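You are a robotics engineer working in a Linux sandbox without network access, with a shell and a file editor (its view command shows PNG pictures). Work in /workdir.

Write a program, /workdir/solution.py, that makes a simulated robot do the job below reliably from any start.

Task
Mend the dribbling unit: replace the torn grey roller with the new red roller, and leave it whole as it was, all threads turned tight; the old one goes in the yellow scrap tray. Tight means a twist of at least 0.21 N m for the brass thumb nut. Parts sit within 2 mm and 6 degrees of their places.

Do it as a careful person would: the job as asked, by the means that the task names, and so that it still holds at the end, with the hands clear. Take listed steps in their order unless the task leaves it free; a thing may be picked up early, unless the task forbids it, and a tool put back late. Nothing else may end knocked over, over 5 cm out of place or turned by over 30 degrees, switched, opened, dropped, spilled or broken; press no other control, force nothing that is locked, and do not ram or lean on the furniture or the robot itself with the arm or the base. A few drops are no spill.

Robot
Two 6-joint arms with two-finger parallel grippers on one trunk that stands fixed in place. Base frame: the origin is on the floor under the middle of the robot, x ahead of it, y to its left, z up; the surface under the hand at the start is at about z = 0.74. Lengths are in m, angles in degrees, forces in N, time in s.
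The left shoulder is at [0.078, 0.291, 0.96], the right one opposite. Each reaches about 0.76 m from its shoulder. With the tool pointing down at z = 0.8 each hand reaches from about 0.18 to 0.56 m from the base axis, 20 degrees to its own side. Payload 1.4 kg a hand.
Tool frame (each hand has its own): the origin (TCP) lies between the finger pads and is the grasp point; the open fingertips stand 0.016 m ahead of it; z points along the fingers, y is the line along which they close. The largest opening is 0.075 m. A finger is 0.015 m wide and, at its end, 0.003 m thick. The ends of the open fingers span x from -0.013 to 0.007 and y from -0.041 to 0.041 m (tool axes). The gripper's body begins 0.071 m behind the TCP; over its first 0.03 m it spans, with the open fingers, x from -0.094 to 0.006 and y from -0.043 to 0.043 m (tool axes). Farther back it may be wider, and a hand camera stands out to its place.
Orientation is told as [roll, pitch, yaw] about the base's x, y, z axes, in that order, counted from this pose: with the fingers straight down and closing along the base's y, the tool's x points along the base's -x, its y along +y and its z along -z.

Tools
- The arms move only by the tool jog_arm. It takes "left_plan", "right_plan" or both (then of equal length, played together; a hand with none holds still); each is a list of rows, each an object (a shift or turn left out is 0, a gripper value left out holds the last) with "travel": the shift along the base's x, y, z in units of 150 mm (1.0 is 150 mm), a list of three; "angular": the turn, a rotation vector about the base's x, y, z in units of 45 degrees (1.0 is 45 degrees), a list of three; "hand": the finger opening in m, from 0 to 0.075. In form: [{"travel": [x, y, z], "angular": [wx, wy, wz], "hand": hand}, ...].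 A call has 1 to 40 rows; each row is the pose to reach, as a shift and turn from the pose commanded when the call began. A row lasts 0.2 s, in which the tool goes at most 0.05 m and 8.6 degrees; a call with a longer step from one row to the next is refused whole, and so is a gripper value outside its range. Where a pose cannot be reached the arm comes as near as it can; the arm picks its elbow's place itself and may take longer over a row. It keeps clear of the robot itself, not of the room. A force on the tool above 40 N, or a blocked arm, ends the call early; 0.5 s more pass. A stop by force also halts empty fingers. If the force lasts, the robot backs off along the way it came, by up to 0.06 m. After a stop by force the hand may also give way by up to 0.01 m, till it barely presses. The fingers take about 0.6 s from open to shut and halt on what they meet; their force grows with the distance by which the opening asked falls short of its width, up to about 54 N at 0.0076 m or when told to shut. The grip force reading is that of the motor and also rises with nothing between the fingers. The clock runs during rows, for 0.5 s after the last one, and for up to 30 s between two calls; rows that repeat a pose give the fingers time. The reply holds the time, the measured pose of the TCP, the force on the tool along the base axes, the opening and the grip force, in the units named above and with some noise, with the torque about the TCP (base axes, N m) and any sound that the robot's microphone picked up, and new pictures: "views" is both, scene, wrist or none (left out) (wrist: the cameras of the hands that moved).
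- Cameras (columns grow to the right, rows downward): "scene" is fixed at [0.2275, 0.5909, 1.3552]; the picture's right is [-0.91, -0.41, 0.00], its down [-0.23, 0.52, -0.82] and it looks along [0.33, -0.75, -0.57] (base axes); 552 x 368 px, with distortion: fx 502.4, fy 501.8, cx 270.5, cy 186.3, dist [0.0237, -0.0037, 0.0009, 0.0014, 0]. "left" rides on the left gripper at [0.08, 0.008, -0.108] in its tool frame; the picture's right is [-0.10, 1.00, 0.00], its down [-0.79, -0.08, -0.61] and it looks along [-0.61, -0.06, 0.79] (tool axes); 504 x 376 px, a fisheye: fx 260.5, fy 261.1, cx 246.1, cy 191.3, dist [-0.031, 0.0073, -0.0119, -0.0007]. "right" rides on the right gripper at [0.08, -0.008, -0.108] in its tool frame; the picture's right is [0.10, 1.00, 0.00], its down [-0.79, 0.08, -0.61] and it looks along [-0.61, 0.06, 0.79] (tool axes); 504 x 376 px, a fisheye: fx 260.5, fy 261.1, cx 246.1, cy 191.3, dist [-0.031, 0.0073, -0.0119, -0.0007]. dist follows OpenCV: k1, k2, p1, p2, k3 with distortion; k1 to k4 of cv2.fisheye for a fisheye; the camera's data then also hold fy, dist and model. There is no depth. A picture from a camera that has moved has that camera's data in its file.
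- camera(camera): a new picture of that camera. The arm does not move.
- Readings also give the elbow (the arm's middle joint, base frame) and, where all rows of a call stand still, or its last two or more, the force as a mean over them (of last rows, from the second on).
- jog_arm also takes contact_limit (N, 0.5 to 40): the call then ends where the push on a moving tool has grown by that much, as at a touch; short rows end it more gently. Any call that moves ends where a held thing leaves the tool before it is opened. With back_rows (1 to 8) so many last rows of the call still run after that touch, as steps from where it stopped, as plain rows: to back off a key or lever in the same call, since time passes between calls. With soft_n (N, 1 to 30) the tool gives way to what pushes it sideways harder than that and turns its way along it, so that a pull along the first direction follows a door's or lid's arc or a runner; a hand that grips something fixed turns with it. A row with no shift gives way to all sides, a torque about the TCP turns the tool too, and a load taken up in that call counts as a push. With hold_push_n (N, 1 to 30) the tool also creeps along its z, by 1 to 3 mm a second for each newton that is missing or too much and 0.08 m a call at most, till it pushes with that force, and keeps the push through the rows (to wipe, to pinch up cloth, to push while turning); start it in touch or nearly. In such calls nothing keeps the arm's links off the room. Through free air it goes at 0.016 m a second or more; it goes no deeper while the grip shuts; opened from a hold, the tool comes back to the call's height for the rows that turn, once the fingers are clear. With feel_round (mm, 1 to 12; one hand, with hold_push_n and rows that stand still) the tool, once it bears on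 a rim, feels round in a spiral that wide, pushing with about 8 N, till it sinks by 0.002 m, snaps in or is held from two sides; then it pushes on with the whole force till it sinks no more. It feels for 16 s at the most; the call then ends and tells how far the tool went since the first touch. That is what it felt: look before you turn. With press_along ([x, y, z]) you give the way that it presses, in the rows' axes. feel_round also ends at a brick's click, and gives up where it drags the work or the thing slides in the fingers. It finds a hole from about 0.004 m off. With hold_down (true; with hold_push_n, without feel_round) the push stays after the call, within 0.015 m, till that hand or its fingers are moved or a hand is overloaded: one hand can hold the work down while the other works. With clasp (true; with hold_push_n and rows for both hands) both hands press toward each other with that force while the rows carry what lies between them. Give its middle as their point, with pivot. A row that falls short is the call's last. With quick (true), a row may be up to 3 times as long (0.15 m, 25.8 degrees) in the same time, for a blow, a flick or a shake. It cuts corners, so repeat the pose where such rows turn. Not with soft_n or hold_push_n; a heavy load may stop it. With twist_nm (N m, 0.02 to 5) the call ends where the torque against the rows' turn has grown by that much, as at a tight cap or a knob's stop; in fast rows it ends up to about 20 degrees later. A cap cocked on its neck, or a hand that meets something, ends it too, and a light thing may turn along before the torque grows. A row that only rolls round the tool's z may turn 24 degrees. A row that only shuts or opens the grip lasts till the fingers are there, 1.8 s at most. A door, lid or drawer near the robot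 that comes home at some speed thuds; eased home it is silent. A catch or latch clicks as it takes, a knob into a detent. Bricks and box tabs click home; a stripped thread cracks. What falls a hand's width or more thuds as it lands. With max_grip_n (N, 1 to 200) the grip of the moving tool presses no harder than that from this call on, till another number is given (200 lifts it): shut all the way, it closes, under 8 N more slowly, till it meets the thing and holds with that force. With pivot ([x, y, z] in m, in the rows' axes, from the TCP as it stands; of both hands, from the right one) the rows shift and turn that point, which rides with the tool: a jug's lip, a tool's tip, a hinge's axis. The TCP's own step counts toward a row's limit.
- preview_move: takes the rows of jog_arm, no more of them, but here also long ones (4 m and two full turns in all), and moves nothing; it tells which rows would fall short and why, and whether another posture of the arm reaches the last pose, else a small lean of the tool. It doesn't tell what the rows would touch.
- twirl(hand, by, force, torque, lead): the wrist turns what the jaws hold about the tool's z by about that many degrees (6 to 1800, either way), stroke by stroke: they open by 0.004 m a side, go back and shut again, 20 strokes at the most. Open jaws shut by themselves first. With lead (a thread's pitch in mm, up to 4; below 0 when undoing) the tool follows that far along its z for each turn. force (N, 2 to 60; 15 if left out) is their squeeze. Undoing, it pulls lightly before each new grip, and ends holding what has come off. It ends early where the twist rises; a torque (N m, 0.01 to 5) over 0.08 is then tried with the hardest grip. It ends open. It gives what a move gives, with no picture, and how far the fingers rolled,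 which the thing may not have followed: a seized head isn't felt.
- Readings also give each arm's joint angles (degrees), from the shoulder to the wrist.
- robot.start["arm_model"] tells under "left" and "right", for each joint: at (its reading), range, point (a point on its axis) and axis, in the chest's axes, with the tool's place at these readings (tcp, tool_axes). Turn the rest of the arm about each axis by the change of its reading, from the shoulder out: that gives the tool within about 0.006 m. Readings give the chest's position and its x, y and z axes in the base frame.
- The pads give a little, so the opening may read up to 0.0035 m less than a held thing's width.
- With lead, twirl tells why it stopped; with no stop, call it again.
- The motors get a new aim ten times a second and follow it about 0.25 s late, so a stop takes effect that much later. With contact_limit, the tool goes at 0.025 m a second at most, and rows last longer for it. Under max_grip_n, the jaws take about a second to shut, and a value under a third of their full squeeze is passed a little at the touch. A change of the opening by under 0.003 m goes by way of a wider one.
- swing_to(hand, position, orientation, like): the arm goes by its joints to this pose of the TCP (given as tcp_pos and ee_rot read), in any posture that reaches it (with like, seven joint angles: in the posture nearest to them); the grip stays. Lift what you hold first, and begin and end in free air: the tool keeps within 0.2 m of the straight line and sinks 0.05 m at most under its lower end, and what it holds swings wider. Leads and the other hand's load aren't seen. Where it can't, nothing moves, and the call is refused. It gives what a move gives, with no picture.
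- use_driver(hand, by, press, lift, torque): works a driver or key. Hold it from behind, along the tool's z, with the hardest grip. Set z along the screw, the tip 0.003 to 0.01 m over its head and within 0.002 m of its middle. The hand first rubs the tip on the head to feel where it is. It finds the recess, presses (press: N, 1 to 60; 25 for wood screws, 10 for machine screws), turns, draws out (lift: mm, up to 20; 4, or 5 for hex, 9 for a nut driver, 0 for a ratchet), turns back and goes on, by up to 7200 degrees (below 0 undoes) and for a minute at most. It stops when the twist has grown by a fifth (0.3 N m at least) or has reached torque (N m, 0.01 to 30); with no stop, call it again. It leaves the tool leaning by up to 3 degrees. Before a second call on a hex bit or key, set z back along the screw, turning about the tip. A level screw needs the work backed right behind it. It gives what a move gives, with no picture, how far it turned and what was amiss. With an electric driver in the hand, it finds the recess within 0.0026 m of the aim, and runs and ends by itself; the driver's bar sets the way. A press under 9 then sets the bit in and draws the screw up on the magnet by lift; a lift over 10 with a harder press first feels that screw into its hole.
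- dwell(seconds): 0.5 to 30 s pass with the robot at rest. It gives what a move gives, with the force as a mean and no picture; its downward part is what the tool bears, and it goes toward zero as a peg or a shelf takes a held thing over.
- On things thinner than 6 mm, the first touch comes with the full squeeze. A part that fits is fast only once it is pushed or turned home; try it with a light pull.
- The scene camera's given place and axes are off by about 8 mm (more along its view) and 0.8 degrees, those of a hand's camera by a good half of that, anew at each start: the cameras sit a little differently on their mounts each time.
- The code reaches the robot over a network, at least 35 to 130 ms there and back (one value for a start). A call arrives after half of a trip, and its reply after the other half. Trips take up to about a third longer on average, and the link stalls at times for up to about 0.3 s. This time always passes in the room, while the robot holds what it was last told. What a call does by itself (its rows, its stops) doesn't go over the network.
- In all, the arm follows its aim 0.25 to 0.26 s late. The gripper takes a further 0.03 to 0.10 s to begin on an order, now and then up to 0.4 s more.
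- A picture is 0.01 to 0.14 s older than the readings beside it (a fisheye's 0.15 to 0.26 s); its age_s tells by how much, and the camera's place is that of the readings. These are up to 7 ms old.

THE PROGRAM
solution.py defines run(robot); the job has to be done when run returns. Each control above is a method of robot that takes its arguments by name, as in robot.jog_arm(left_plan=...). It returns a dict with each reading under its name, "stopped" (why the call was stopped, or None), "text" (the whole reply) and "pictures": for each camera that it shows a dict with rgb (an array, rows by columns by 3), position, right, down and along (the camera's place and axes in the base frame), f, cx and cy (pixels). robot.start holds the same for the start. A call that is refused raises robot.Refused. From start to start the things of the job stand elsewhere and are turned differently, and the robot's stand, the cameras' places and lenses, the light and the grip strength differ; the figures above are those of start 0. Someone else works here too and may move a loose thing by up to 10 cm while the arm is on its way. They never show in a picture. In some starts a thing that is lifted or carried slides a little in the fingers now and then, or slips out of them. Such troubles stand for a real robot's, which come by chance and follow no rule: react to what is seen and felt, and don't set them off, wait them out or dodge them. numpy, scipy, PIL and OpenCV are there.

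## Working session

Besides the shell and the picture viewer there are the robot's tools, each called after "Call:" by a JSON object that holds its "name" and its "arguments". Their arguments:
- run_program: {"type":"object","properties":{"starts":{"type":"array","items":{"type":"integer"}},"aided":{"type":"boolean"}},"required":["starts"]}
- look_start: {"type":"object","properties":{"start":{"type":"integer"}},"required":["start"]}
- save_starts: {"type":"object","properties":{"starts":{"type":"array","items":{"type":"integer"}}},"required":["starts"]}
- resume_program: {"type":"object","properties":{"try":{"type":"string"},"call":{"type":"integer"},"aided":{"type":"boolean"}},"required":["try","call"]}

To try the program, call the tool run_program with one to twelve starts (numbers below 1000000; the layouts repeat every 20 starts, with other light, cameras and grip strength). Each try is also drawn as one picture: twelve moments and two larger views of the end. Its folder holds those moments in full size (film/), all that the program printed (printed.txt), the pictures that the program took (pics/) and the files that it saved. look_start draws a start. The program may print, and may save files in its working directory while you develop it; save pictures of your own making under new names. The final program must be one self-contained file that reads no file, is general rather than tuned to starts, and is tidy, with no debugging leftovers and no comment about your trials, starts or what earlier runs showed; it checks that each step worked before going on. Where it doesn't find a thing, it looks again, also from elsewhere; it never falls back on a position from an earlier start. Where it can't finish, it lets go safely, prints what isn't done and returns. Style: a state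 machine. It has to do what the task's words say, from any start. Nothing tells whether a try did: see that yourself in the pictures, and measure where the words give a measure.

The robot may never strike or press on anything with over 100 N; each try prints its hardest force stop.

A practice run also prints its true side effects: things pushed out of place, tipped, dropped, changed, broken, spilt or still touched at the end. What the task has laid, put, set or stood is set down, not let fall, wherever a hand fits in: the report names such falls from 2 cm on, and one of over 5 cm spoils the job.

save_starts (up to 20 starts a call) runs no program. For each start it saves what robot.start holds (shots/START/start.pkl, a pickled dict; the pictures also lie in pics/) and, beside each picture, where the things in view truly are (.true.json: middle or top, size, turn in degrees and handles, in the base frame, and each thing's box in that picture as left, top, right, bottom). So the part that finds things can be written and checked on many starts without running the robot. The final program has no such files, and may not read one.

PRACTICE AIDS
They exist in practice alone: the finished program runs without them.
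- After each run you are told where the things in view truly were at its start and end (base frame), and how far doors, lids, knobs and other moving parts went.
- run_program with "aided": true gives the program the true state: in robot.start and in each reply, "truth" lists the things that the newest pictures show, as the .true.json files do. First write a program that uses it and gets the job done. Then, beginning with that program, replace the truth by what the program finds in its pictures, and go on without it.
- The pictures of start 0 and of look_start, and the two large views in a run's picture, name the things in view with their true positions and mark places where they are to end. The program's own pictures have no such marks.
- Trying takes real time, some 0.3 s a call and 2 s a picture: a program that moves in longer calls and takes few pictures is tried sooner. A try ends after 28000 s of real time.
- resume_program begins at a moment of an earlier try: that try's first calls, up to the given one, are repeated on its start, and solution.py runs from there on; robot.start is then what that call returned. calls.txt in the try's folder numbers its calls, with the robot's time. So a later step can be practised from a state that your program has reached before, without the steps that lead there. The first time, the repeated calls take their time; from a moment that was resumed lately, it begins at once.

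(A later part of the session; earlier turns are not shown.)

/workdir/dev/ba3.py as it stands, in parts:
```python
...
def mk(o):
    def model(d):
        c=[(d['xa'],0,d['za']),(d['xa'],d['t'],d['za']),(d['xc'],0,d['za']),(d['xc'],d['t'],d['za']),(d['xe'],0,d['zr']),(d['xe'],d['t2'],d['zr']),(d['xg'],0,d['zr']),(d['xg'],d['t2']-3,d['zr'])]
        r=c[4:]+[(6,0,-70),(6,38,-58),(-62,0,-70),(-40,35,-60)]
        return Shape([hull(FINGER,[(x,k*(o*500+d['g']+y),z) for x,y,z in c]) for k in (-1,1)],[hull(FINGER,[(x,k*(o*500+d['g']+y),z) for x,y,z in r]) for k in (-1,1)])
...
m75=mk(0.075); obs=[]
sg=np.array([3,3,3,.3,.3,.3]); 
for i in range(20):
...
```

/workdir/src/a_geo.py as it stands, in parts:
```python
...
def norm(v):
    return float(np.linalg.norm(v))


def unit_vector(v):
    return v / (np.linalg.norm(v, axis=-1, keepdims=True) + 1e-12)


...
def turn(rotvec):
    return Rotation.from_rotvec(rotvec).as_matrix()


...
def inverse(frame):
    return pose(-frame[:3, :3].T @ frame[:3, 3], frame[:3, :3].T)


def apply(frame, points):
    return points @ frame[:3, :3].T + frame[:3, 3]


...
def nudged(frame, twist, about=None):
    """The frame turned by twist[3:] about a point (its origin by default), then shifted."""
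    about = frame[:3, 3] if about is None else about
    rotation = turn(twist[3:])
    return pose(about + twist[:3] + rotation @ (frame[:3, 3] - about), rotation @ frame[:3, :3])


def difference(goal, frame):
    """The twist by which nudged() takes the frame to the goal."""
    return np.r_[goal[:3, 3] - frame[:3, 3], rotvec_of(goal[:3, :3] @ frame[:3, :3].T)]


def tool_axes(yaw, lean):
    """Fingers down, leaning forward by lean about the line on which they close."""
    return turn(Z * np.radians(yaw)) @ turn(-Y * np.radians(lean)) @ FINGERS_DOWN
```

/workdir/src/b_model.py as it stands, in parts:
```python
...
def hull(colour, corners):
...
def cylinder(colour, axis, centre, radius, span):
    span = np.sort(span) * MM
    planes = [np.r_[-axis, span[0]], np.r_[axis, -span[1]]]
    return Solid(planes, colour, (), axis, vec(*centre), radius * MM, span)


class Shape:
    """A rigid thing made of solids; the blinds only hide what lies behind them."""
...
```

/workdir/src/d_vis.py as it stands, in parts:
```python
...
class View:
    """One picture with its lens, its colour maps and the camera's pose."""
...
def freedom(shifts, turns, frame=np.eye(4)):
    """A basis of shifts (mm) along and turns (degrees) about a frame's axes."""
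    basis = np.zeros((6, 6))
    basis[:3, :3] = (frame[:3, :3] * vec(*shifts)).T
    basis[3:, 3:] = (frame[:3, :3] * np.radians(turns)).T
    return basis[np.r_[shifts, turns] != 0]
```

View /workdir/v/a.png

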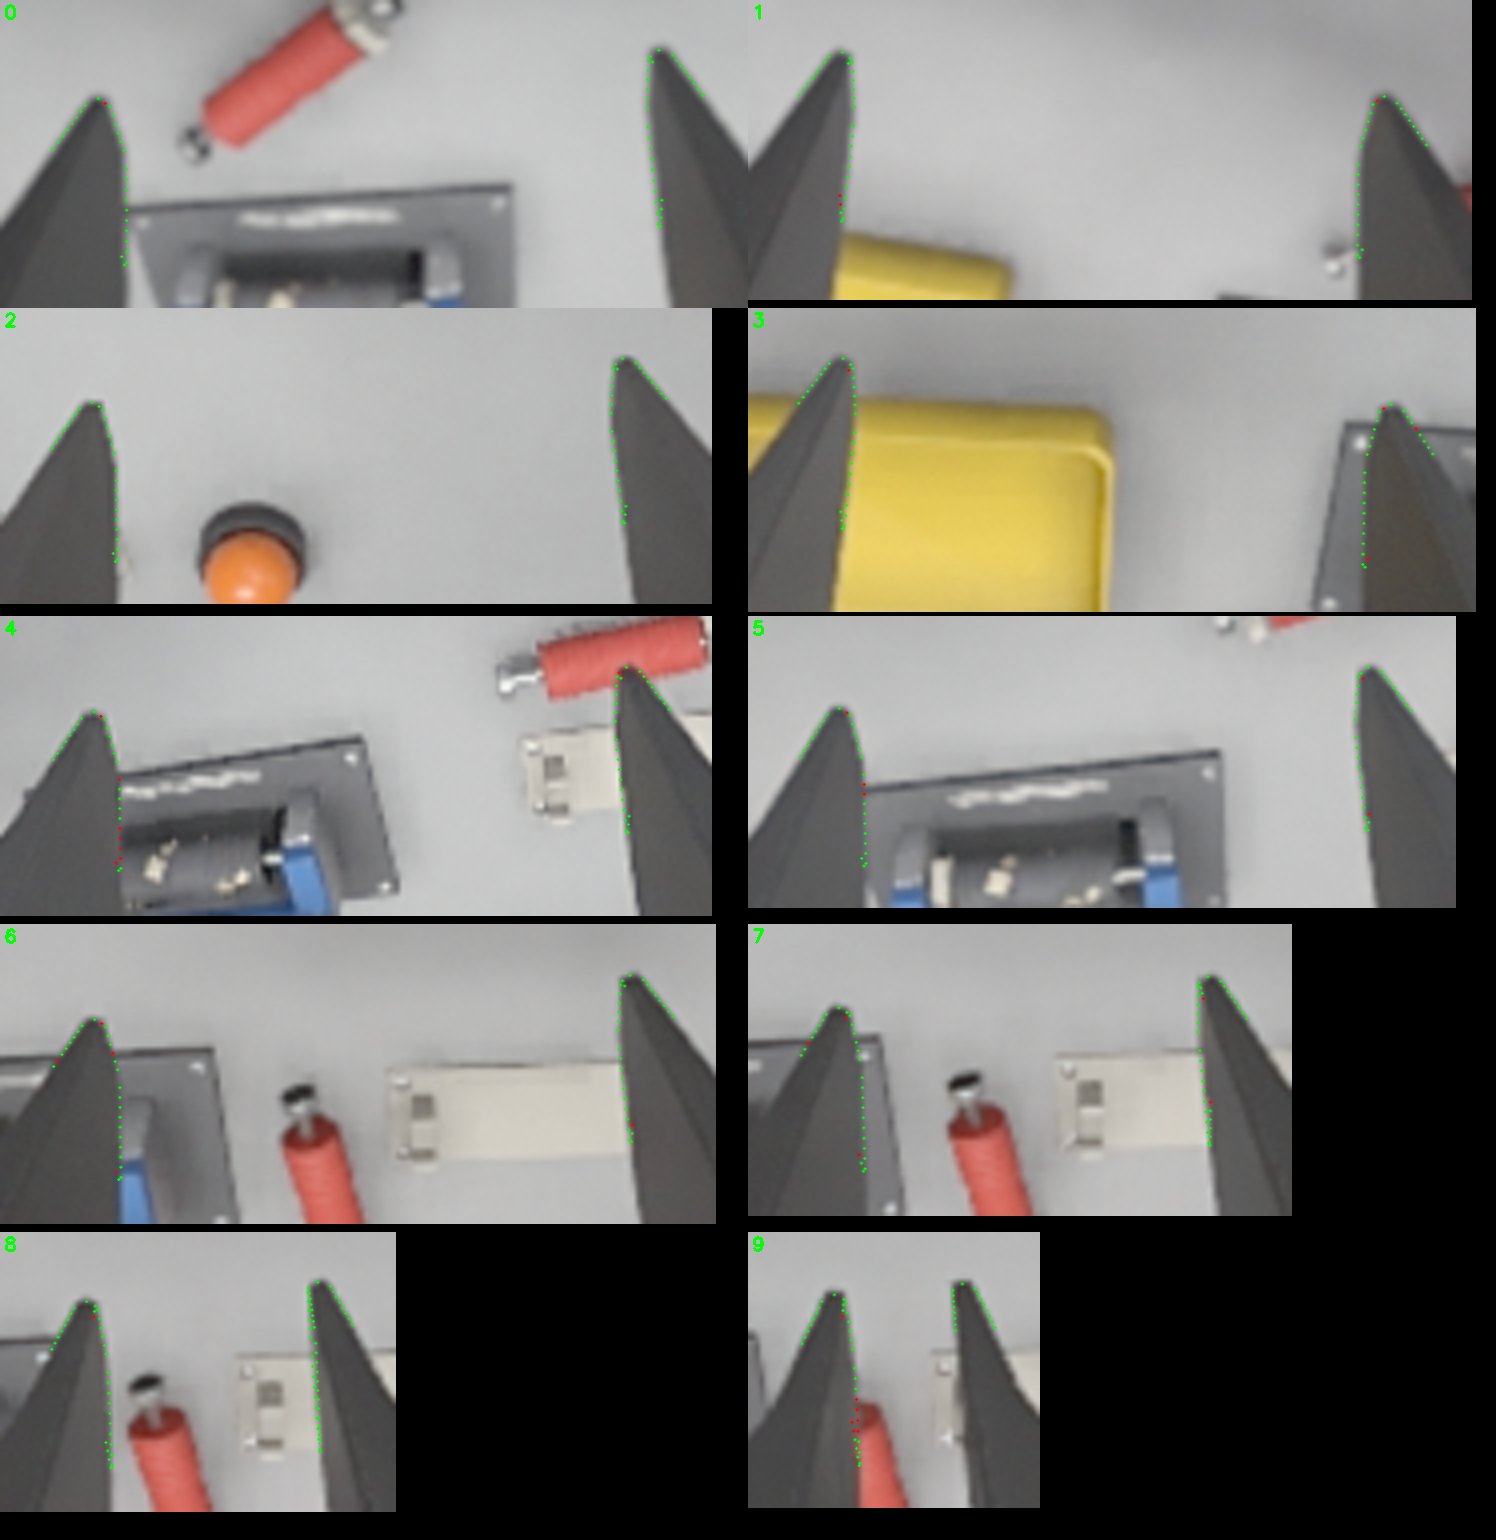

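```bash
cd /workdir/dev; sed -i 's/^D=dict(xa=6.0.*/D=dict(xa=6.3,za=16,t=2.8,xc=-4.3,xe=6.01,t2=5.3,xg=-15,g=0.0,zr=3.4)/; s/\[.xa.,.za.,.t.,.xc.,.t2.,.xg.\]/["t","xc","t2","xg"]/; s/sg=np.array(\[3,3,3/sg=np.array([4,4,4/' ba3.py; sed -i "s/(d\['xg'\],d\['t2'\]-3,d\['zr'\])/(d['xg'],d['t']+.01,d['zr'])/" ba3.py; echo "
for o in obs: 
    m=inverse(o['Tf'])@o['view'].camera; n=inverse(o['T'])@o['view'].camera
    print(o['h'],(n[:3,:3].T@(m[:3,3]-n[:3,3]))*1000,round(o['match'],2),n[:3,3]*1000)
" >> ba3.py; python3 ba3.py
```

```text
40
2 0.853
2 0.854
1.5 0.84
1.2 0.826
1 0.813
0.8 0.792
t=2.90(0.10), xc=-3.72(0.31), t2=5.39(0.10), xg=-14.98(0.30)
[-0.64 -0.35 -0.29  0.    0.01  0.01] [3.61 3.05 4.12 0.08 0.04 0.09]
left [-0.26 -0.44  0.01 -0.04  0.02  0.04]
right [-1.02 -0.27 -0.58  0.04  0.   -0.02]
0.0749 [-0.06 -0.67  4.16 -0.1   0.05  0.11] 0.8399750794970942 [ 0.06 -0.63  4.25]
0.0499 [ 0.15 -1.01  3.93 -0.03  0.05  0.  ] 0.8393150445619588 [ 0.24 -0.97  4.  ]
0.0298 [ 0.43 -1.14  3.34 -0.09  0.04 -0.04] 0.8920472907247665 [ 0.49 -0.92  3.4 ]
0.0148 [ 0.99 -0.63  2.18  0.    0.04  0.02] 0.7902241189771665 [ 1.07 -0.66  2.24]
left [ 1.81 -1.86 -0.15] 0.69 [  79.53    7.45 -107.55]
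right [-3.77 -4.23  0.33] 0.75 [  79.29   -6.56 -108.04]
left [ 7.25 -1.26  3.68] 0.88 [  79.55    7.57 -107.61]
right [-3.89  0.49 -0.26] 0.87 [  81.48   -7.57 -108.2 ]
left [ 0.68  2.5  -3.7 ] 0.75 [  79.89    7.58 -107.52]
right [ 0.64 -1.64  0.08] 0.81 [  79.01   -7.33 -107.54]
left [ 1.49 -3.27  1.49] 0.55 [  79.88    7.93 -107.64]
right [-1.77 -3.88 -0.38] 0.79 [  80.72   -8.08 -107.71]
left [-1.93  5.15 -4.94] 0.92 [  79.93    7.89 -107.46]
right [ 0.28 -3.35 -1.02] 0.83 [  78.7    -8.48 -107.73]
left [-3.19 -0.26  9.4 ] 0.85 [  80.27    7.85 -107.25]
right [-1.94 -0.8  -4.21] 0.83 [  78.9    -7.87 -107.84]
left [ 2.22  0.68 -4.33] 0.76 [  80.01    7.15 -107.64]
right [-1.03  3.76  2.91] 0.72 [  78.52   -7.17 -107.82]
left [-3.21 -3.2  -6.36] 0.87 [  79.93    7.57 -107.38]
right [-0.72 -1.94 -5.02] 0.88 [  79.13   -6.88 -107.77]
left [ 4.12 -5.14 -5.57] 0.86 [  80.1     7.79 -107.44]
right [-0.62  3.9   3.3 ] 0.89 [  78.8    -7.34 -107.92]
left [-0.99 -2.02  4.94] 0.9 [  80.08    8.03 -107.55]
right [-2.15 -4.11  4.3 ] 0.85 [  78.8    -8.7  -107.65]
left [1.1  2.56 5.88] 0.88 [  79.96    7.55 -107.59]
right [ 0.49 -3.58 -4.2 ] 0.69 [  79.02   -7.65 -108.01]
left [ 3.25 -0.7  -3.47] 0.73 [  79.53    8.06 -107.46]
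right [ 7.61 -2.25 -6.28] 0.85 [  80.43   -9.   -107.88]
left [ 0.98 -7.21  3.22] 0.69 [  80.1     7.5  -107.69]
right [-0.25  1.94  5.  ] 0.83 [  78.76   -7.11 -107.57]
left [  2.67  -0.85 -10.25] 0.73 [  79.68    7.72 -107.23]
right [-2.67 -1.64  1.27] 0.77 [  79.8    -6.86 -107.84]
left [-3.44  0.18  4.84] 0.89 [  79.77    8.5  -107.62]
right [ 3.86 -2.28 -2.19] 0.79 [  80.23   -8.62 -107.76]
left [-5.2   3.48  3.14] 0.63 [  80.03    8.36 -107.66]
right [ 5.12  4.08 -9.29] 0.83 [  79.58   -9.48 -107.57]
left [ 1.07 -2.53  0.34] 0.68 [  79.6     8.18 -107.73]
right [ 4.42 -1.57 11.1 ] 0.72 [  80.61   -8.58 -107.79]
left [-3.36  0.57  0.78] 0.89 [  80.38    8.23 -107.34]
right [ 3.06 -2.11 -2.51] 0.75 [  78.61   -8.96 -107.94]
left [ 0.71  5.19 -3.81] 0.73 [  80.26    8.04 -107.53]
right [ 1.93 -4.45  0.62] 0.79 [  80.09   -9.34 -107.87]
left [ 2.16  3.34 -1.02] 0.74 [  79.53    7.74 -107.53]
right [-1.22  0.93  1.35] 0.81 [  80.92   -6.97 -108.05]
```

```bash
cd /workdir/src; cat > c_parts.py <<'EOF'

# The unit's frame lies on the table under the middle of its plate: y runs along the roller away
# from the gear, x from the roller toward the studs. All sizes are in millimetres.
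SIDES = (-1, 1)
STUDS = {side: vec(17, 52 * side, 0) for side in SIDES}
CHEEK_TOP, BRIDGE_TOP, STUD_TOP = 46 * MM, 56 * MM, 69 * MM
ROLLER_SEAT = vec(-14, 0, 38)
NUT_WIDTH, RIB_WIDTH, ROLLER_WIDTH = 27.5 * MM, 16 * MM, 26 * MM

RIG = Shape(
    [box(DARK, (-48, 48), (-85, 85), (0, 7))]
    + [box(STEEL, (-30, 30), (47 * side, 59 * side), (7, 46)) for side in SIDES]
    + [cylinder(WHITE, Z, (41 * end, 78 * side, 0), 1.9, (6, 7.8)) for end in SIDES for side in SIDES],
    [box(STEEL, (-10, 15), (-47, 5), (8, 30))])
BRIDGE = Shape(
    [box(BLUE, (-12, 12), (-60, 60), (0, 10)), box(BLUE, (-8, 8), (-25.5, 25.5), (9, 21.7))]
    + [box(BLUE, (-44, -11), (46 * side, 60 * side), (0, 10)) for side in SIDES])
NUT = Shape([cylinder(BRASS, Z, (0, 0, 0), 13.75, (5.3, 14.2))])
OLD_ROLLER = Shape([cylinder(STEEL, Y, (0, 0, 0), 13, (-46, 34))])

FINGER_TIP = [(6.3, 0, 16), (6.3, 2.9, 16), (-3.7, 0, 16), (-3.7, 2.9, 16)]
FINGER_NECK = [(6, 0, 3.4), (6, 5.4, 3.4), (-15, 0, 3.4), (-15, 2.9, 3.4)]
FINGER_ROOT = [(7, 0, -70), (7, 38, -58), (-62, 0, -70), (-40, 35, -60)]


def fingers(opening):
    def pair(corners):
        return [hull(FINGER, [(x, side * (y + opening / MM / 2), z) for x, y, z in corners]) for side in SIDES]
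    return Shape(pair(FINGER_TIP + FINGER_NECK),
                 pair(FINGER_NECK + FINGER_ROOT) + [box(FINGER, (-90, 12), (-70, 70), (-100, -58))])

EOF
cat > e_arm.py <<'EOF'

# -------------------------------------------------------------------------------------- arms

ROW_SHIFT, ROW_TURN = 0.15, np.radians(45)
JOINTS = [0, 1, 3, 4, 5, 6]


class Trouble(Exception):
    """A step did not work; the text says what."""


class Linkage:
    """One arm's joints, from the model that the robot gives."""

    def __init__(self, model, chest):
        self.zero = np.radians(model["at"])[JOINTS]
        self.limits = np.radians(model["range"])[JOINTS].T
        self.points = apply(chest, np.array(model["point"])[JOINTS])
        self.axes = unit_vector(np.array(model["axis"])[JOINTS] @ chest[:3, :3].T)
        self.tool = chest @ pose(model["tcp"], Rotation.from_matrix(np.array(model["tool_axes"]).T).as_matrix())

    def forward(self, angles):
        """The tool's pose, its twist for each joint's turn, and the joints' places."""
        frame, points, axes = np.eye(4), [], []
        for point, axis, rotation in zip(self.points, self.axes, turn(self.axes * (angles - self.zero)[:, None])):
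            points.append(apply(frame, point))
            axes.append(frame[:3, :3] @ axis)
            frame = frame @ pose(point - rotation @ point, rotation)
        tool, points, axes = frame @ self.tool, np.array(points), np.array(axes)
        return tool, np.vstack([np.cross(axes, tool[:3, 3] - points).T, axes.T]), points

    def solve(self, goal, angles=None):
        """Joint angles for a pose, or None where it is out of reach."""
        if angles is None:
            angles = np.radians([0, 45, 75, 45, 90, 0])
        scale = np.array([1, 1, 1, 0.2, 0.2, 0.2])
        for _ in range(30):
            tool, rates, _ = self.forward(angles)
            error, rates = scale * difference(goal, tool), scale[:, None] * rates
            if norm(error) < 0.02 * MM:
                return angles
            step = np.linalg.solve(rates.T @ rates + 1e-5 * np.eye(6), rates.T @ error)
            angles = np.clip(angles + step * min(1, 0.4 / np.abs(step).max()), *self.limits)
            angles[2] = max(angles[2], np.radians(16))
        return None

    def ease(self, goal):
        """Degrees by which the joints stay clear of their ends and of a stretched elbow."""
        angles = self.solve(goal)
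        if angles is None:
            return -90.0
        return float(np.degrees(min(np.min(angles - self.limits[0]), np.min(self.limits[1] - angles),
                                    angles[2] - np.radians(30))))


class Hand:
    """One arm with its gripper and camera. Poses are true ones unless named read or aim."""

    def __init__(self, robot, name):
        self.robot, self.name = robot, name
        start = robot.start
        self.linkage = Linkage(start["arm_model"][name],
                               pose(start["chest position"], np.array(start["chest axes"]).T))
        self.note(start)
        self.aim = self.read
        self.mount = inverse(self.read) @ View(start["pictures"][name]).camera
        self.sightings = []
        self.offset = np.zeros(6)

    def note(self, reply):
        def get(key):
            return np.array(reply[f"{self.name}_{key}"])
        axes = Rotation.from_euler("xyz", get("ee_rot"), degrees=True).as_matrix() @ FINGERS_DOWN
        self.read = pose(get("tcp_pos"), axes)
        self.angles = np.radians(get("joint angles"))[JOINTS]
        self.force, self.torque = get("ft_force"), get("torque")
        self.opening, self.squeeze = float(get("opening")), float(get("grip_force"))
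        self.reply = reply

    def error_at(self, read):
        return self.offset

    @property
    def pose(self):
        return nudged(self.read, self.error_at(self.read))

    def as_read(self, goal):
        return nudged(goal, -self.error_at(goal))

    def play(self, aims, openings=None, **options):
        """Sends one call of rows; tells why it was stopped, if it was."""
        rows = []
        for index, aim in enumerate(aims):
            twist = difference(aim, self.aim)
            rows.append({"travel": (twist[:3] / ROW_SHIFT).tolist(), "angular": (twist[3:] / ROW_TURN).tolist()})
            if openings is not None:
                rows[-1]["hand"] = float(openings[index])
        reply = self.robot.jog_arm(**{f"{self.name}_plan": rows}, **options)
        self.note(reply)
        short = any(key.startswith(f"{self.name} hand") for key in reply)
        self.aim = self.read if reply["stopped"] or short else aims[-1]
        return reply["stopped"]

    def line(self, start, end, step=0.03, degrees=7.0):
        twist = difference(end, start)
        count = int(np.ceil(max(norm(twist[:3]) / step, np.degrees(norm(twist[3:])) / degrees, 1)))
        return [nudged(start, twist * (index + 1) / count) for index in range(count)]

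    def move(self, goal, step=0.03, opening=None, rest=1, **options):
        aims = self.line(self.aim, self.as_read(goal), step)
        aims += aims[-1:] * rest
        for first in range(0, len(aims), 40):
            part = aims[first:first + 40]
            stopped = self.play(part, None if opening is None else [opening] * len(part), **options)
            if stopped:
                return stopped
        return None

    def settle(self, goal, within=0.6 * MM, tries=6):
        """Works off the joints' lag until the readings agree with the goal."""
        goal = self.as_read(goal)
        for _ in range(tries):
            error = difference(goal, self.read)
            if norm(error[:3]) < within:
                break
            self.play([nudged(self.aim, error * 0.8)] * 2)

    def grip(self, opening, rows=3, **options):
        self.play([self.aim] * rows, [opening] * rows, **options)

    def look(self):
        self.note(self.robot.dwell(seconds=0.5))
        reply = self.robot.camera(camera=self.name)
        view = View(reply["pictures"][self.name])
        view.camera = self.pose @ self.mount
        return view

    def own(self):
        return [(fingers(self.opening), self.pose)]

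    def calibrate(self, view):
        """Finds where the camera truly sits, from the fingertips in its picture."""
        tool = self.pose
        fit = Fit(view, self.own(), [], freedom((4, 4, 4), (0.1, 0.1, 0.1), tool), view.camera[:3, 3], (24, 12, 6, 3, 3))
        if fit.match > 0.6:
            self.mount = inverse(fit.motion @ tool) @ view.camera
        return fit.match

    def locate(self, view, scene, others=(), shift=5, degrees=2, reaches=(20, 10, 5, 3, 3)):
        tool = self.pose
        fit = Fit(view, scene, self.own() + list(others), freedom([shift] * 3, [degrees] * 3), tool[:3, 3], reaches)
        if fit.match > 0.4:
            view.camera = inverse(fit.motion) @ view.camera
            self.offset = difference(inverse(fit.motion) @ tool, self.read)
        return fit

EOF
cd ../dev; cat > tlib.py <<'EOF'

import pickle,time
np.set_printoptions(precision=2,suppress=True,linewidth=200,formatter={'float':lambda x:'%6.2f'%x})
LOG=[]
def fmt(tw): return np.r_[tw[:3]*1000,np.degrees(tw[3:])]
def truth(rep,name): return [t for t in rep['truth'] if t['name']==name and 'centre' in t]
_look=Hand.look
def look(self,tag=''):
    self.note(self.robot.dwell(seconds=0.5))
    reply=self.robot.camera(camera=self.name)
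    view=View(reply['pictures'][self.name]); view.camera=self.pose@self.mount
    self.truth=reply.get('truth')
    LOG.append(dict(hand=self.name,tag=tag,pic=reply['pictures'][self.name],read=self.read,aim=self.aim,angles=self.angles,opening=self.opening,force=self.force,torque=self.torque,mount=self.mount,truth=self.truth,view=view))
    return view
Hand.look=look
def save(robot):
    for l in LOG:
        if 'view' in l: l['camera']=l.pop('view').camera
    pickle.dump(dict(log=LOG,start={k:v for k,v in robot.start.items() if k!='pictures'}),open('log.pkl','wb'))
def whole(U): return [(RIG,U),(BRIDGE,U@pose(vec(17,0,46)))]+[(NUT,U@pose(STUDS[s]+Z*BRIDGE_TOP)) for s in SIDES]
def held(point,yaw,lean,G=vec(0.5,0,11)):
    R=tool_axes(yaw,lean); return pose(point-R@G,R)
def prepare(robot):
    H={n:Hand(robot,n) for n in ('left','right')}
    for n,s in (('left',1),('right',-1)):
        h=H[n]; h.move(pose([0.24,0.36*s,0.97],tool_axes(0,5))); h.move(pose([0.24,0.36*s,0.90],tool_axes(0,-5)))
        print(n,h.calibrate(h.look('cal')),h.mount[:3,3]*1000)
    return H
def unit_true(robot):
    return pose(np.array(truth(robot.start,'blue clamp bridge')[0]['centre'])-vec(1,0,57))
EOF
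cat > p4.py <<'EOF'
def run(robot):
    t0=time.time(); H=prepare(robot); U=unit_true(robot); rng=np.random.default_rng(1)
    for n,s in (('left',1),('right',-1)):
        h=H[n]; base=h.linkage.points[0]; d=U[:3,3]-base; rad=np.degrees(np.arctan2(d[1],d[0]))
        if n=='right' and np.hypot(*d[:2])>0.6: continue
        k=0
        while k<24:
            g=held(apply(U,vec(rng.uniform(-40,20),rng.uniform(-60,60),rng.uniform(90,130))),rad+rng.uniform(-55,55),rng.uniform(20,35))
            if k==0: g=held(apply(U,vec(-30,0,130)),rad,25)
            if h.linkage.ease(g)<3:
                if k==0: k=1
                continue
            k+=1
            h.move(g); e0=fmt(difference(h.read,h.aim)); v=h.look()
            f=h.locate(v,whole(U),[(OLD_ROLLER,U@pose(ROLLER_SEAT))],*((8,3,(40,24,12,6,3,3)) if k<3 else ()))
            LOG[-1].update(true=h.pose,match=f.match)
            print(n,fmt(h.offset),round(f.match,2),e0)
        for j in range(6):
            g=nudged(g,np.r_[rng.normal(size=3)*0.003+[0,0,0.002],0,0,0]); h.move(g); out=[]
            for i in range(6):
                out.append(norm(difference(h.as_read(g),h.read)[:3])*1000); h.settle(g,0.3*MM,1)
            print(np.array(out))
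        h.move(pose([0.24,0.36*s,0.97],tool_axes(0,5)))
    save(robot); print(time.time()-t0)
EOF
cat > mk.sh <<'EOF'
#!/bin/bash
cd /workdir; cat src/[a-e]_*.py dev/tlib.py dev/$1 > solution.py
EOF
chmod +x mk.sh; ./mk.sh p4.py
```

```text
(no output)
```

Call:
{"name": "run_program", "arguments": {"starts": [2,6,7], "aided": true}}

```text
start 2: the program ran to its end; ended at 289 s after 238 calls; force stops 0; side effects: none; picture: runs/006_start2/film.png
truly, at the start (base frame, m): new red roller middle [0.512, 0.177, 0.753], turned 9.0 degrees; blue clamp bridge middle [0.491, 0.05, 0.797], turned -90.0 degrees; brass thumb nut middle [0.507, 0.102, 0.803], turned -90.0 degrees; brass thumb nut middle [0.507, -0.002, 0.803], turned -90.0 degrees; torn grey roller middle [0.476, 0.05, 0.778], turned -90.0 degrees; yellow scrap tray top [0.5, -0.21, 0.744], turned -90.0 degrees; sponge middle [0.24, 0.27, 0.756]; yellow scrap tray middle [0.5, -0.21, 0.757], turned -90.0 degrees; orange ball middle [0.49, 0.4, 0.765], turned -90.0 degrees
truly, at the end (base frame, m): new red roller middle [0.512, 0.177, 0.753], turned 9.0 degrees; blue clamp bridge middle [0.491, 0.05, 0.797], turned -90.0 degrees; brass thumb nut middle [0.507, 0.102, 0.803], turned -90.0 degrees; brass thumb nut middle [0.507, -0.002, 0.803], turned -90.0 degrees; torn grey roller middle [0.476, 0.05, 0.778], turned -90.0 degrees; yellow scrap tray top [0.5, -0.21, 0.744], turned -90.0 degrees; sponge middle [0.24, 0.27, 0.756]; orange ball middle [0.49, 0.4, 0.765], turned -90.0 degrees; yellow scrap tray middle [0.5, -0.21, 0.757], turned -90.0 degrees
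2.68  -1.90  -3.50  -0.80   0.86   0.78]
right [  3.36 -10.40  -6.26  -3.10   1.75  -1.66] 0.65 [  3.24   1.07   0.85   0.49  -1.02  -1.11]
right [  3.14  -9.97  -6.00  -3.34   1.60  -1.54] 0.65 [  1.08   1.43   0.58   0.47  -0.27   0.77]
right [  3.90 -13.03  -8.22  -3.88   1.72  -1.48] 0.58 [  2.41   0.24   2.47   0.40  -0.61  -1.05]
right [  4.24 -10.97 -10.86  -3.42   2.29  -1.62] 0.58 [ -2.62  -1.84  -4.57  -0.65   0.60   0.96]
right [  2.51 -10.22  -8.78  -3.31   0.97  -1.07] 0.67 [  1.45   2.86   2.30   0.72  -0.55   0.69]
right [  3.42  -9.64  -5.30  -3.44   1.34  -1.01] 0.68 [ -0.77   3.18  -0.23   0.61  -0.14   0.87]
right [  1.04  -8.45  -6.75  -3.06   1.39  -1.41] 0.63 [  1.27   0.80   1.56   0.23  -0.65  -0.74]
right [ -0.28  -9.61  -4.82  -3.16   2.27  -0.99] 0.65 [  2.05   0.22   1.95  -0.18  -0.71  -0.87]
right [  1.84 -10.29  -7.80  -3.28   1.63  -1.49] 0.65 [ -0.58   1.14   1.89   0.34  -0.16   0.68]
right [  0.92  -8.49  -7.55  -3.13   2.06  -1.32] 0.63 [ -2.96  -0.54  -4.39  -0.48   1.02   0.81]
right [  2.02  -9.87  -8.66  -3.13   1.67  -1.47] 0.64 [ -3.64  -0.77  -3.94  -0.62   0.95   0.84]
right [  0.41  -9.22  -6.28  -3.28   2.25  -1.08] 0.65 [  1.45   0.62   1.59   0.14  -0.67  -0.92]
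right [  3.16  -9.88  -5.63  -3.42   1.73  -1.64] 0.62 [  0.74   1.72   0.44   0.49  -0.27   1.02]
right [  2.15 -11.96  -7.27  -3.39   1.76  -1.82] 0.65 [ -0.81  -2.58  -3.55  -0.59   0.79  -0.88]
right [  2.87 -12.13  -9.67  -3.65   1.48  -1.97] 0.66 [  2.33  -0.08   3.84   0.66  -0.68  -0.94]
right [  1.07  -8.44  -7.11  -3.14   1.92  -1.28] 0.64 [  0.49   2.38  -3.22   0.18  -0.09   0.97]
right [  1.72  -8.90  -6.03  -3.44   1.66  -1.44] 0.62 [  0.92   2.59   0.89   0.17  -0.29   0.95]
right [  2.09  -8.04  -4.81  -3.44   1.68  -1.05] 0.67 [  0.52   2.70   2.51   0.66  -0.34   0.92]
right [  1.88 -10.73  -6.39  -3.53   1.76  -1.43] 0.63 [  2.12   0.71   2.77   0.13  -0.68  -0.85]
right [  5.76 -12.29  -7.02  -3.46   0.51  -1.32] 0.7 [  0.38   2.55   3.48   0.45  -0.24   0.75]
right [  3.35 -10.63  -6.79  -3.36   1.60  -1.73] 0.59 [  2.52   1.36   2.42   0.37  -0.72  -0.79]
right [  0.78  -9.37  -7.38  -3.20   2.19  -1.16] 0.65 [  2.42   1.06   2.00   0.02  -0.51  -0.82]
[  2.89   0.71   0.75   0.61   0.61   0.74]
[  3.00   6.35   2.45   4.25   1.86   0.86]
[  3.58   1.99   2.06   7.44   2.95   1.03]
[  3.79   2.80   2.94   0.82   2.36   0.92]
[  4.58   1.21   1.46   0.92   0.59   0.43]
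[  4.00   1.92   1.15   0.97   1.17   6.73]
546.9651193618774

start 6: the program ran to its end; ended at 280 s after 237 calls; force stops 0; side effects: none; picture: runs/006_start6/film.png
truly, at the start (base frame, m): new red roller middle [0.413, 0.152, 0.753], turned 95.0 degrees; blue clamp bridge middle [0.491, -0.05, 0.797], turned -90.0 degrees; brass thumb nut middle [0.507, 0.002, 0.803], turned -90.0 degrees; brass thumb nut middle [0.507, -0.102, 0.803], turned -90.0 degrees; torn grey roller middle [0.476, -0.05, 0.778], turned -90.0 degrees; yellow scrap tray top [0.5, -0.31, 0.744], turned -90.0 degrees; sponge middle [0.24, 0.17, 0.756]; yellow scrap tray middle [0.5, -0.31, 0.757], turned -90.0 degrees; orange ball middle [0.49, 0.3, 0.765], turned -90.0 degrees
truly, at the end (base frame, m): new red roller middle [0.413, 0.152, 0.753], turned 95.0 degrees; blue clamp bridge middle [0.491, -0.05, 0.797], turned -90.0 degrees; brass thumb nut middle [0.507, 0.002, 0.803], turned -90.0 degrees; brass thumb nut middle [0.507, -0.102, 0.803], turned -90.0 degrees; torn grey roller middle [0.476, -0.05, 0.778], turned -90.0 degrees; yellow scrap tray top [0.5, -0.31, 0.744], turned -90.0 degrees; sponge middle [0.24, 0.17, 0.756]; orange ball middle [0.49, 0.3, 0.765], turned -90.0 degrees; yellow scrap tray middle [0.5, -0.31, 0.757], turned -90.0 degrees
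2.12  -0.84  -2.32  -0.18   1.22   1.11]
right [ -0.15   1.35   1.43  -0.76  -1.10  -0.10] 0.68 [  2.42   0.06   2.41   0.12  -0.74  -0.89]
right [ -0.96   1.24   1.33  -0.47  -1.06   0.14] 0.66 [  1.28  -0.43   0.85  -0.35  -0.42  -0.92]
right [ -0.78   1.68   0.64  -0.25  -1.00   0.21] 0.59 [  1.13   2.63   1.86   0.96  -0.57   1.03]
right [ -0.89   1.10  -0.63  -0.61  -1.16  -0.21] 0.67 [ -1.50  -2.93  -3.00  -0.93   0.50   0.57]
right [ -0.16   0.95   0.97  -0.40  -1.25  -0.18] 0.63 [  1.68   2.54   1.98   0.79  -0.58   0.48]
right [  1.10  -0.43   0.05  -0.87  -0.49  -0.03] 0.68 [  0.16   0.70  -2.51   0.21   0.51   0.83]
right [ -0.58   1.25   0.55  -0.52  -0.88  -0.19] 0.65 [ -1.78  -1.96  -2.82  -0.71   0.48  -0.88]
right [  0.53  -0.62   0.87  -0.49  -1.16  -0.45] 0.63 [  2.59  -0.29   2.18  -0.02  -0.85  -0.74]
right [ -0.68   1.62  -0.17  -0.78  -0.96  -0.47] 0.64 [ -1.75  -1.17  -3.28  -0.60   0.73   0.49]
right [ -0.54  -0.75   0.41  -0.73  -1.10  -0.53] 0.63 [ -3.14  -1.28  -2.54  -0.79   0.80  -0.64]
right [ -0.49   1.58   0.90  -0.37  -0.90   0.16] 0.69 [ -0.00   2.12   2.56   0.65  -0.31   1.30]
right [  0.13   1.06   1.01  -0.97  -0.81   0.03] 0.64 [  0.52   1.85   2.19   0.77  -0.22   0.86]
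right [ -1.20   1.45   0.81  -0.42  -1.00  -0.14] 0.66 [  2.08  -1.07   1.40  -0.26  -0.68  -0.98]
right [  0.86   0.96   0.08  -0.18  -0.74   0.04] 0.7 [  2.88   2.44   2.53   1.25  -0.66   0.76]
right [  0.18   0.18   0.22  -0.43  -0.92  -0.10] 0.65 [ -2.71  -1.14  -1.72  -0.28   0.91   0.96]
right [ -0.96   0.93   0.36  -0.50  -1.01  -0.21] 0.65 [ -1.72  -2.32  -2.98  -0.71   0.75  -0.98]
right [ -0.87   1.46   1.11  -0.48  -1.36  -0.00] 0.65 [  1.62   1.61   1.91   0.79  -0.63   0.60]
right [  1.13  -0.11   1.21  -1.11   0.19  -0.28] 0.67 [ -0.90   0.30  -1.65   0.01   0.65   0.73]
right [ -1.13   1.86   1.53  -0.74  -0.95   0.23] 0.67 [  0.59   2.86   1.39   0.68   0.09   1.15]
right [ -1.04   0.89   0.80  -0.61  -1.08  -0.27] 0.64 [  1.59  -0.73  -2.47  -0.27  -0.06  -1.04]
right [  0.56  -0.33   0.88  -0.34  -1.09  -0.28] 0.67 [  1.75  -0.82   2.55  -0.27  -0.44  -0.97]
right [  0.83  -0.66   1.70  -0.42  -0.79   0.07] 0.71 [  0.26   2.01   1.78   0.60  -0.27   0.99]
[  1.62   1.68   2.48   1.82   0.62   0.44]
[  2.31   0.67   2.78   3.35   2.07   1.24]
[  2.15   1.26   0.99   0.47   1.48   1.54]
[  1.15   0.66   0.53   3.40   3.53   1.19]
[  3.02   0.74   2.44   1.52   1.62   0.61]
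[  1.69   0.63   0.71   0.69   0.80   0.71]
520.3471891880035

start 7: the program ran to its end; ended at 141 s after 118 calls; force stops 0; side effects: none; picture: runs/006_start7/film.png
truly, at the start (base frame, m): new red roller middle [0.404, 0.235, 0.753], turned -74.0 degrees; blue clamp bridge middle [0.541, 0.1, 0.797], turned -90.0 degrees; brass thumb nut middle [0.557, 0.152, 0.803], turned -90.0 degrees; brass thumb nut middle [0.557, 0.048, 0.803], turned -90.0 degrees; torn grey roller middle [0.526, 0.1, 0.778], turned -90.0 degrees; yellow scrap tray top [0.55, -0.16, 0.744], turned -90.0 degrees; sponge middle [0.29, 0.32, 0.756]; yellow scrap tray middle [0.55, -0.16, 0.757], turned -90.0 degrees; orange ball middle [0.54, 0.45, 0.765], turned -90.0 degrees
truly, at the end (base frame, m): new red roller middle [0.404, 0.235, 0.753], turned -74.0 degrees; blue clamp bridge middle [0.541, 0.1, 0.797], turned -90.0 degrees; brass thumb nut middle [0.557, 0.152, 0.803], turned -90.0 degrees; brass thumb nut middle [0.557, 0.048, 0.803], turned -90.0 degrees; torn grey roller middle [0.526, 0.1, 0.778], turned -90.0 degrees; yellow scrap tray top [0.55, -0.16, 0.744], turned -90.0 degrees; sponge middle [0.29, 0.32, 0.756]; orange ball middle [0.54, 0.45, 0.765], turned -90.0 degrees; yellow scrap tray middle [0.55, -0.16, 0.757], turned -90.0 degrees
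-0.68  -0.43] 0.61 [  1.55   0.95   1.26   0.02  -0.66  -0.14]
left [ -0.34   0.32   2.13   0.77  -0.50  -0.64] 0.65 [  1.06  -1.68   2.48  -0.63  -0.45  -0.75]
left [  0.54  -0.10   1.53   1.55  -1.21  -0.08] 0.62 [  1.63   0.65   1.95  -0.03  -0.51   0.90]
left [ -0.94  -1.02   2.27   0.78  -0.80  -0.56] 0.61 [  0.73  -1.52   1.66  -0.44  -0.14  -0.90]
left [ -0.91  -1.39   1.87   1.27  -1.35  -0.46] 0.57 [  2.29   0.79   1.85  -0.11  -0.38   1.02]
left [ -1.23  -0.28   2.03   0.74  -0.78  -0.79] 0.66 [  0.71  -2.43   1.49  -0.38  -0.39  -1.08]
left [ -0.79  -2.23   1.01   1.08  -0.90  -0.86] 0.64 [  2.31  -1.20   2.74  -0.12  -0.65   0.68]
left [ -1.01   0.84   1.78   1.38  -1.03  -0.27] 0.59 [ -2.66   1.30  -3.44   0.43   1.15   0.81]
left [ -0.87  -1.56   2.05   1.28  -1.30  -0.51] 0.58 [  1.74   0.85   1.59   0.06  -0.52   0.58]
left [ -0.61  -0.45   2.72   0.85  -0.56  -0.66] 0.66 [  0.58  -1.31   1.86  -0.67  -0.49  -0.86]
left [  1.80  -0.98   3.40   0.79   1.26  -0.80] 0.65 [ -3.28   0.90  -2.75  -0.02   1.13  -0.80]
left [ -2.52  -1.93   2.59   0.58  -0.39  -0.95] 0.68 [ -2.15  -0.38  -0.17  -0.45   0.64   0.21]
left [ -2.97  -2.24   2.02   0.82  -0.87  -0.95] 0.69 [ -0.33  -1.26  -1.84  -0.24   0.31  -0.74]
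left [ -1.58  -2.00   1.92   1.47  -0.66  -0.40] 0.63 [  0.97   0.87  -2.65  -0.12  -0.04   0.70]
left [ -1.80  -0.09   2.59   0.87  -0.85  -0.54] 0.68 [  1.82  -1.32  -1.51  -0.38  -0.21  -0.81]
left [ -1.48  -2.37   2.14   1.69  -1.28  -0.11] 0.6 [  2.08   1.29   1.30  -0.23  -0.41   0.75]
left [ -0.31  -0.17   2.29   1.42  -0.20  -0.64] 0.59 [ -2.10  -0.39  -1.94   0.12   0.90  -0.82]
left [  0.24  -0.05   1.44   1.63  -1.46  -0.34] 0.65 [  2.51   0.60   2.39  -0.07  -0.65   0.89]
left [ -0.51   0.18   0.63   1.32  -0.81  -0.46] 0.63 [ -2.20   1.69  -2.68   0.01   0.74  -0.80]
left [ -1.99  -2.44   1.77   1.02  -0.59  -0.85] 0.62 [  0.34  -1.53  -2.44  -0.28   0.06  -0.93]
left [ -1.93  -2.06   2.43   0.54  -0.87  -1.01] 0.67 [  1.06  -1.79   1.24  -0.50  -0.08  -0.83]
left [ -2.30  -0.54   1.12   0.62  -0.86  -0.89] 0.68 [ -1.63   1.12  -3.02   0.45   0.51   0.61]
left [ -2.05  -1.63   1.28   1.02  -0.96  -0.68] 0.68 [ -1.22   2.86  -3.06   0.61   0.39   1.04]
[  2.89   1.48   0.86   0.95   0.59   2.80]
[  2.19   2.24   1.30   1.54   2.80   1.78]
[  2.38   0.29   0.29   0.29   0.29   0.29]
[  2.31   1.10   0.60   1.44   0.96   1.48]
[  1.74   2.21   0.61   0.59   0.77   0.85]
[  1.91   0.97   1.28   1.03   1.28   1.13]
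244.6820981502533
```

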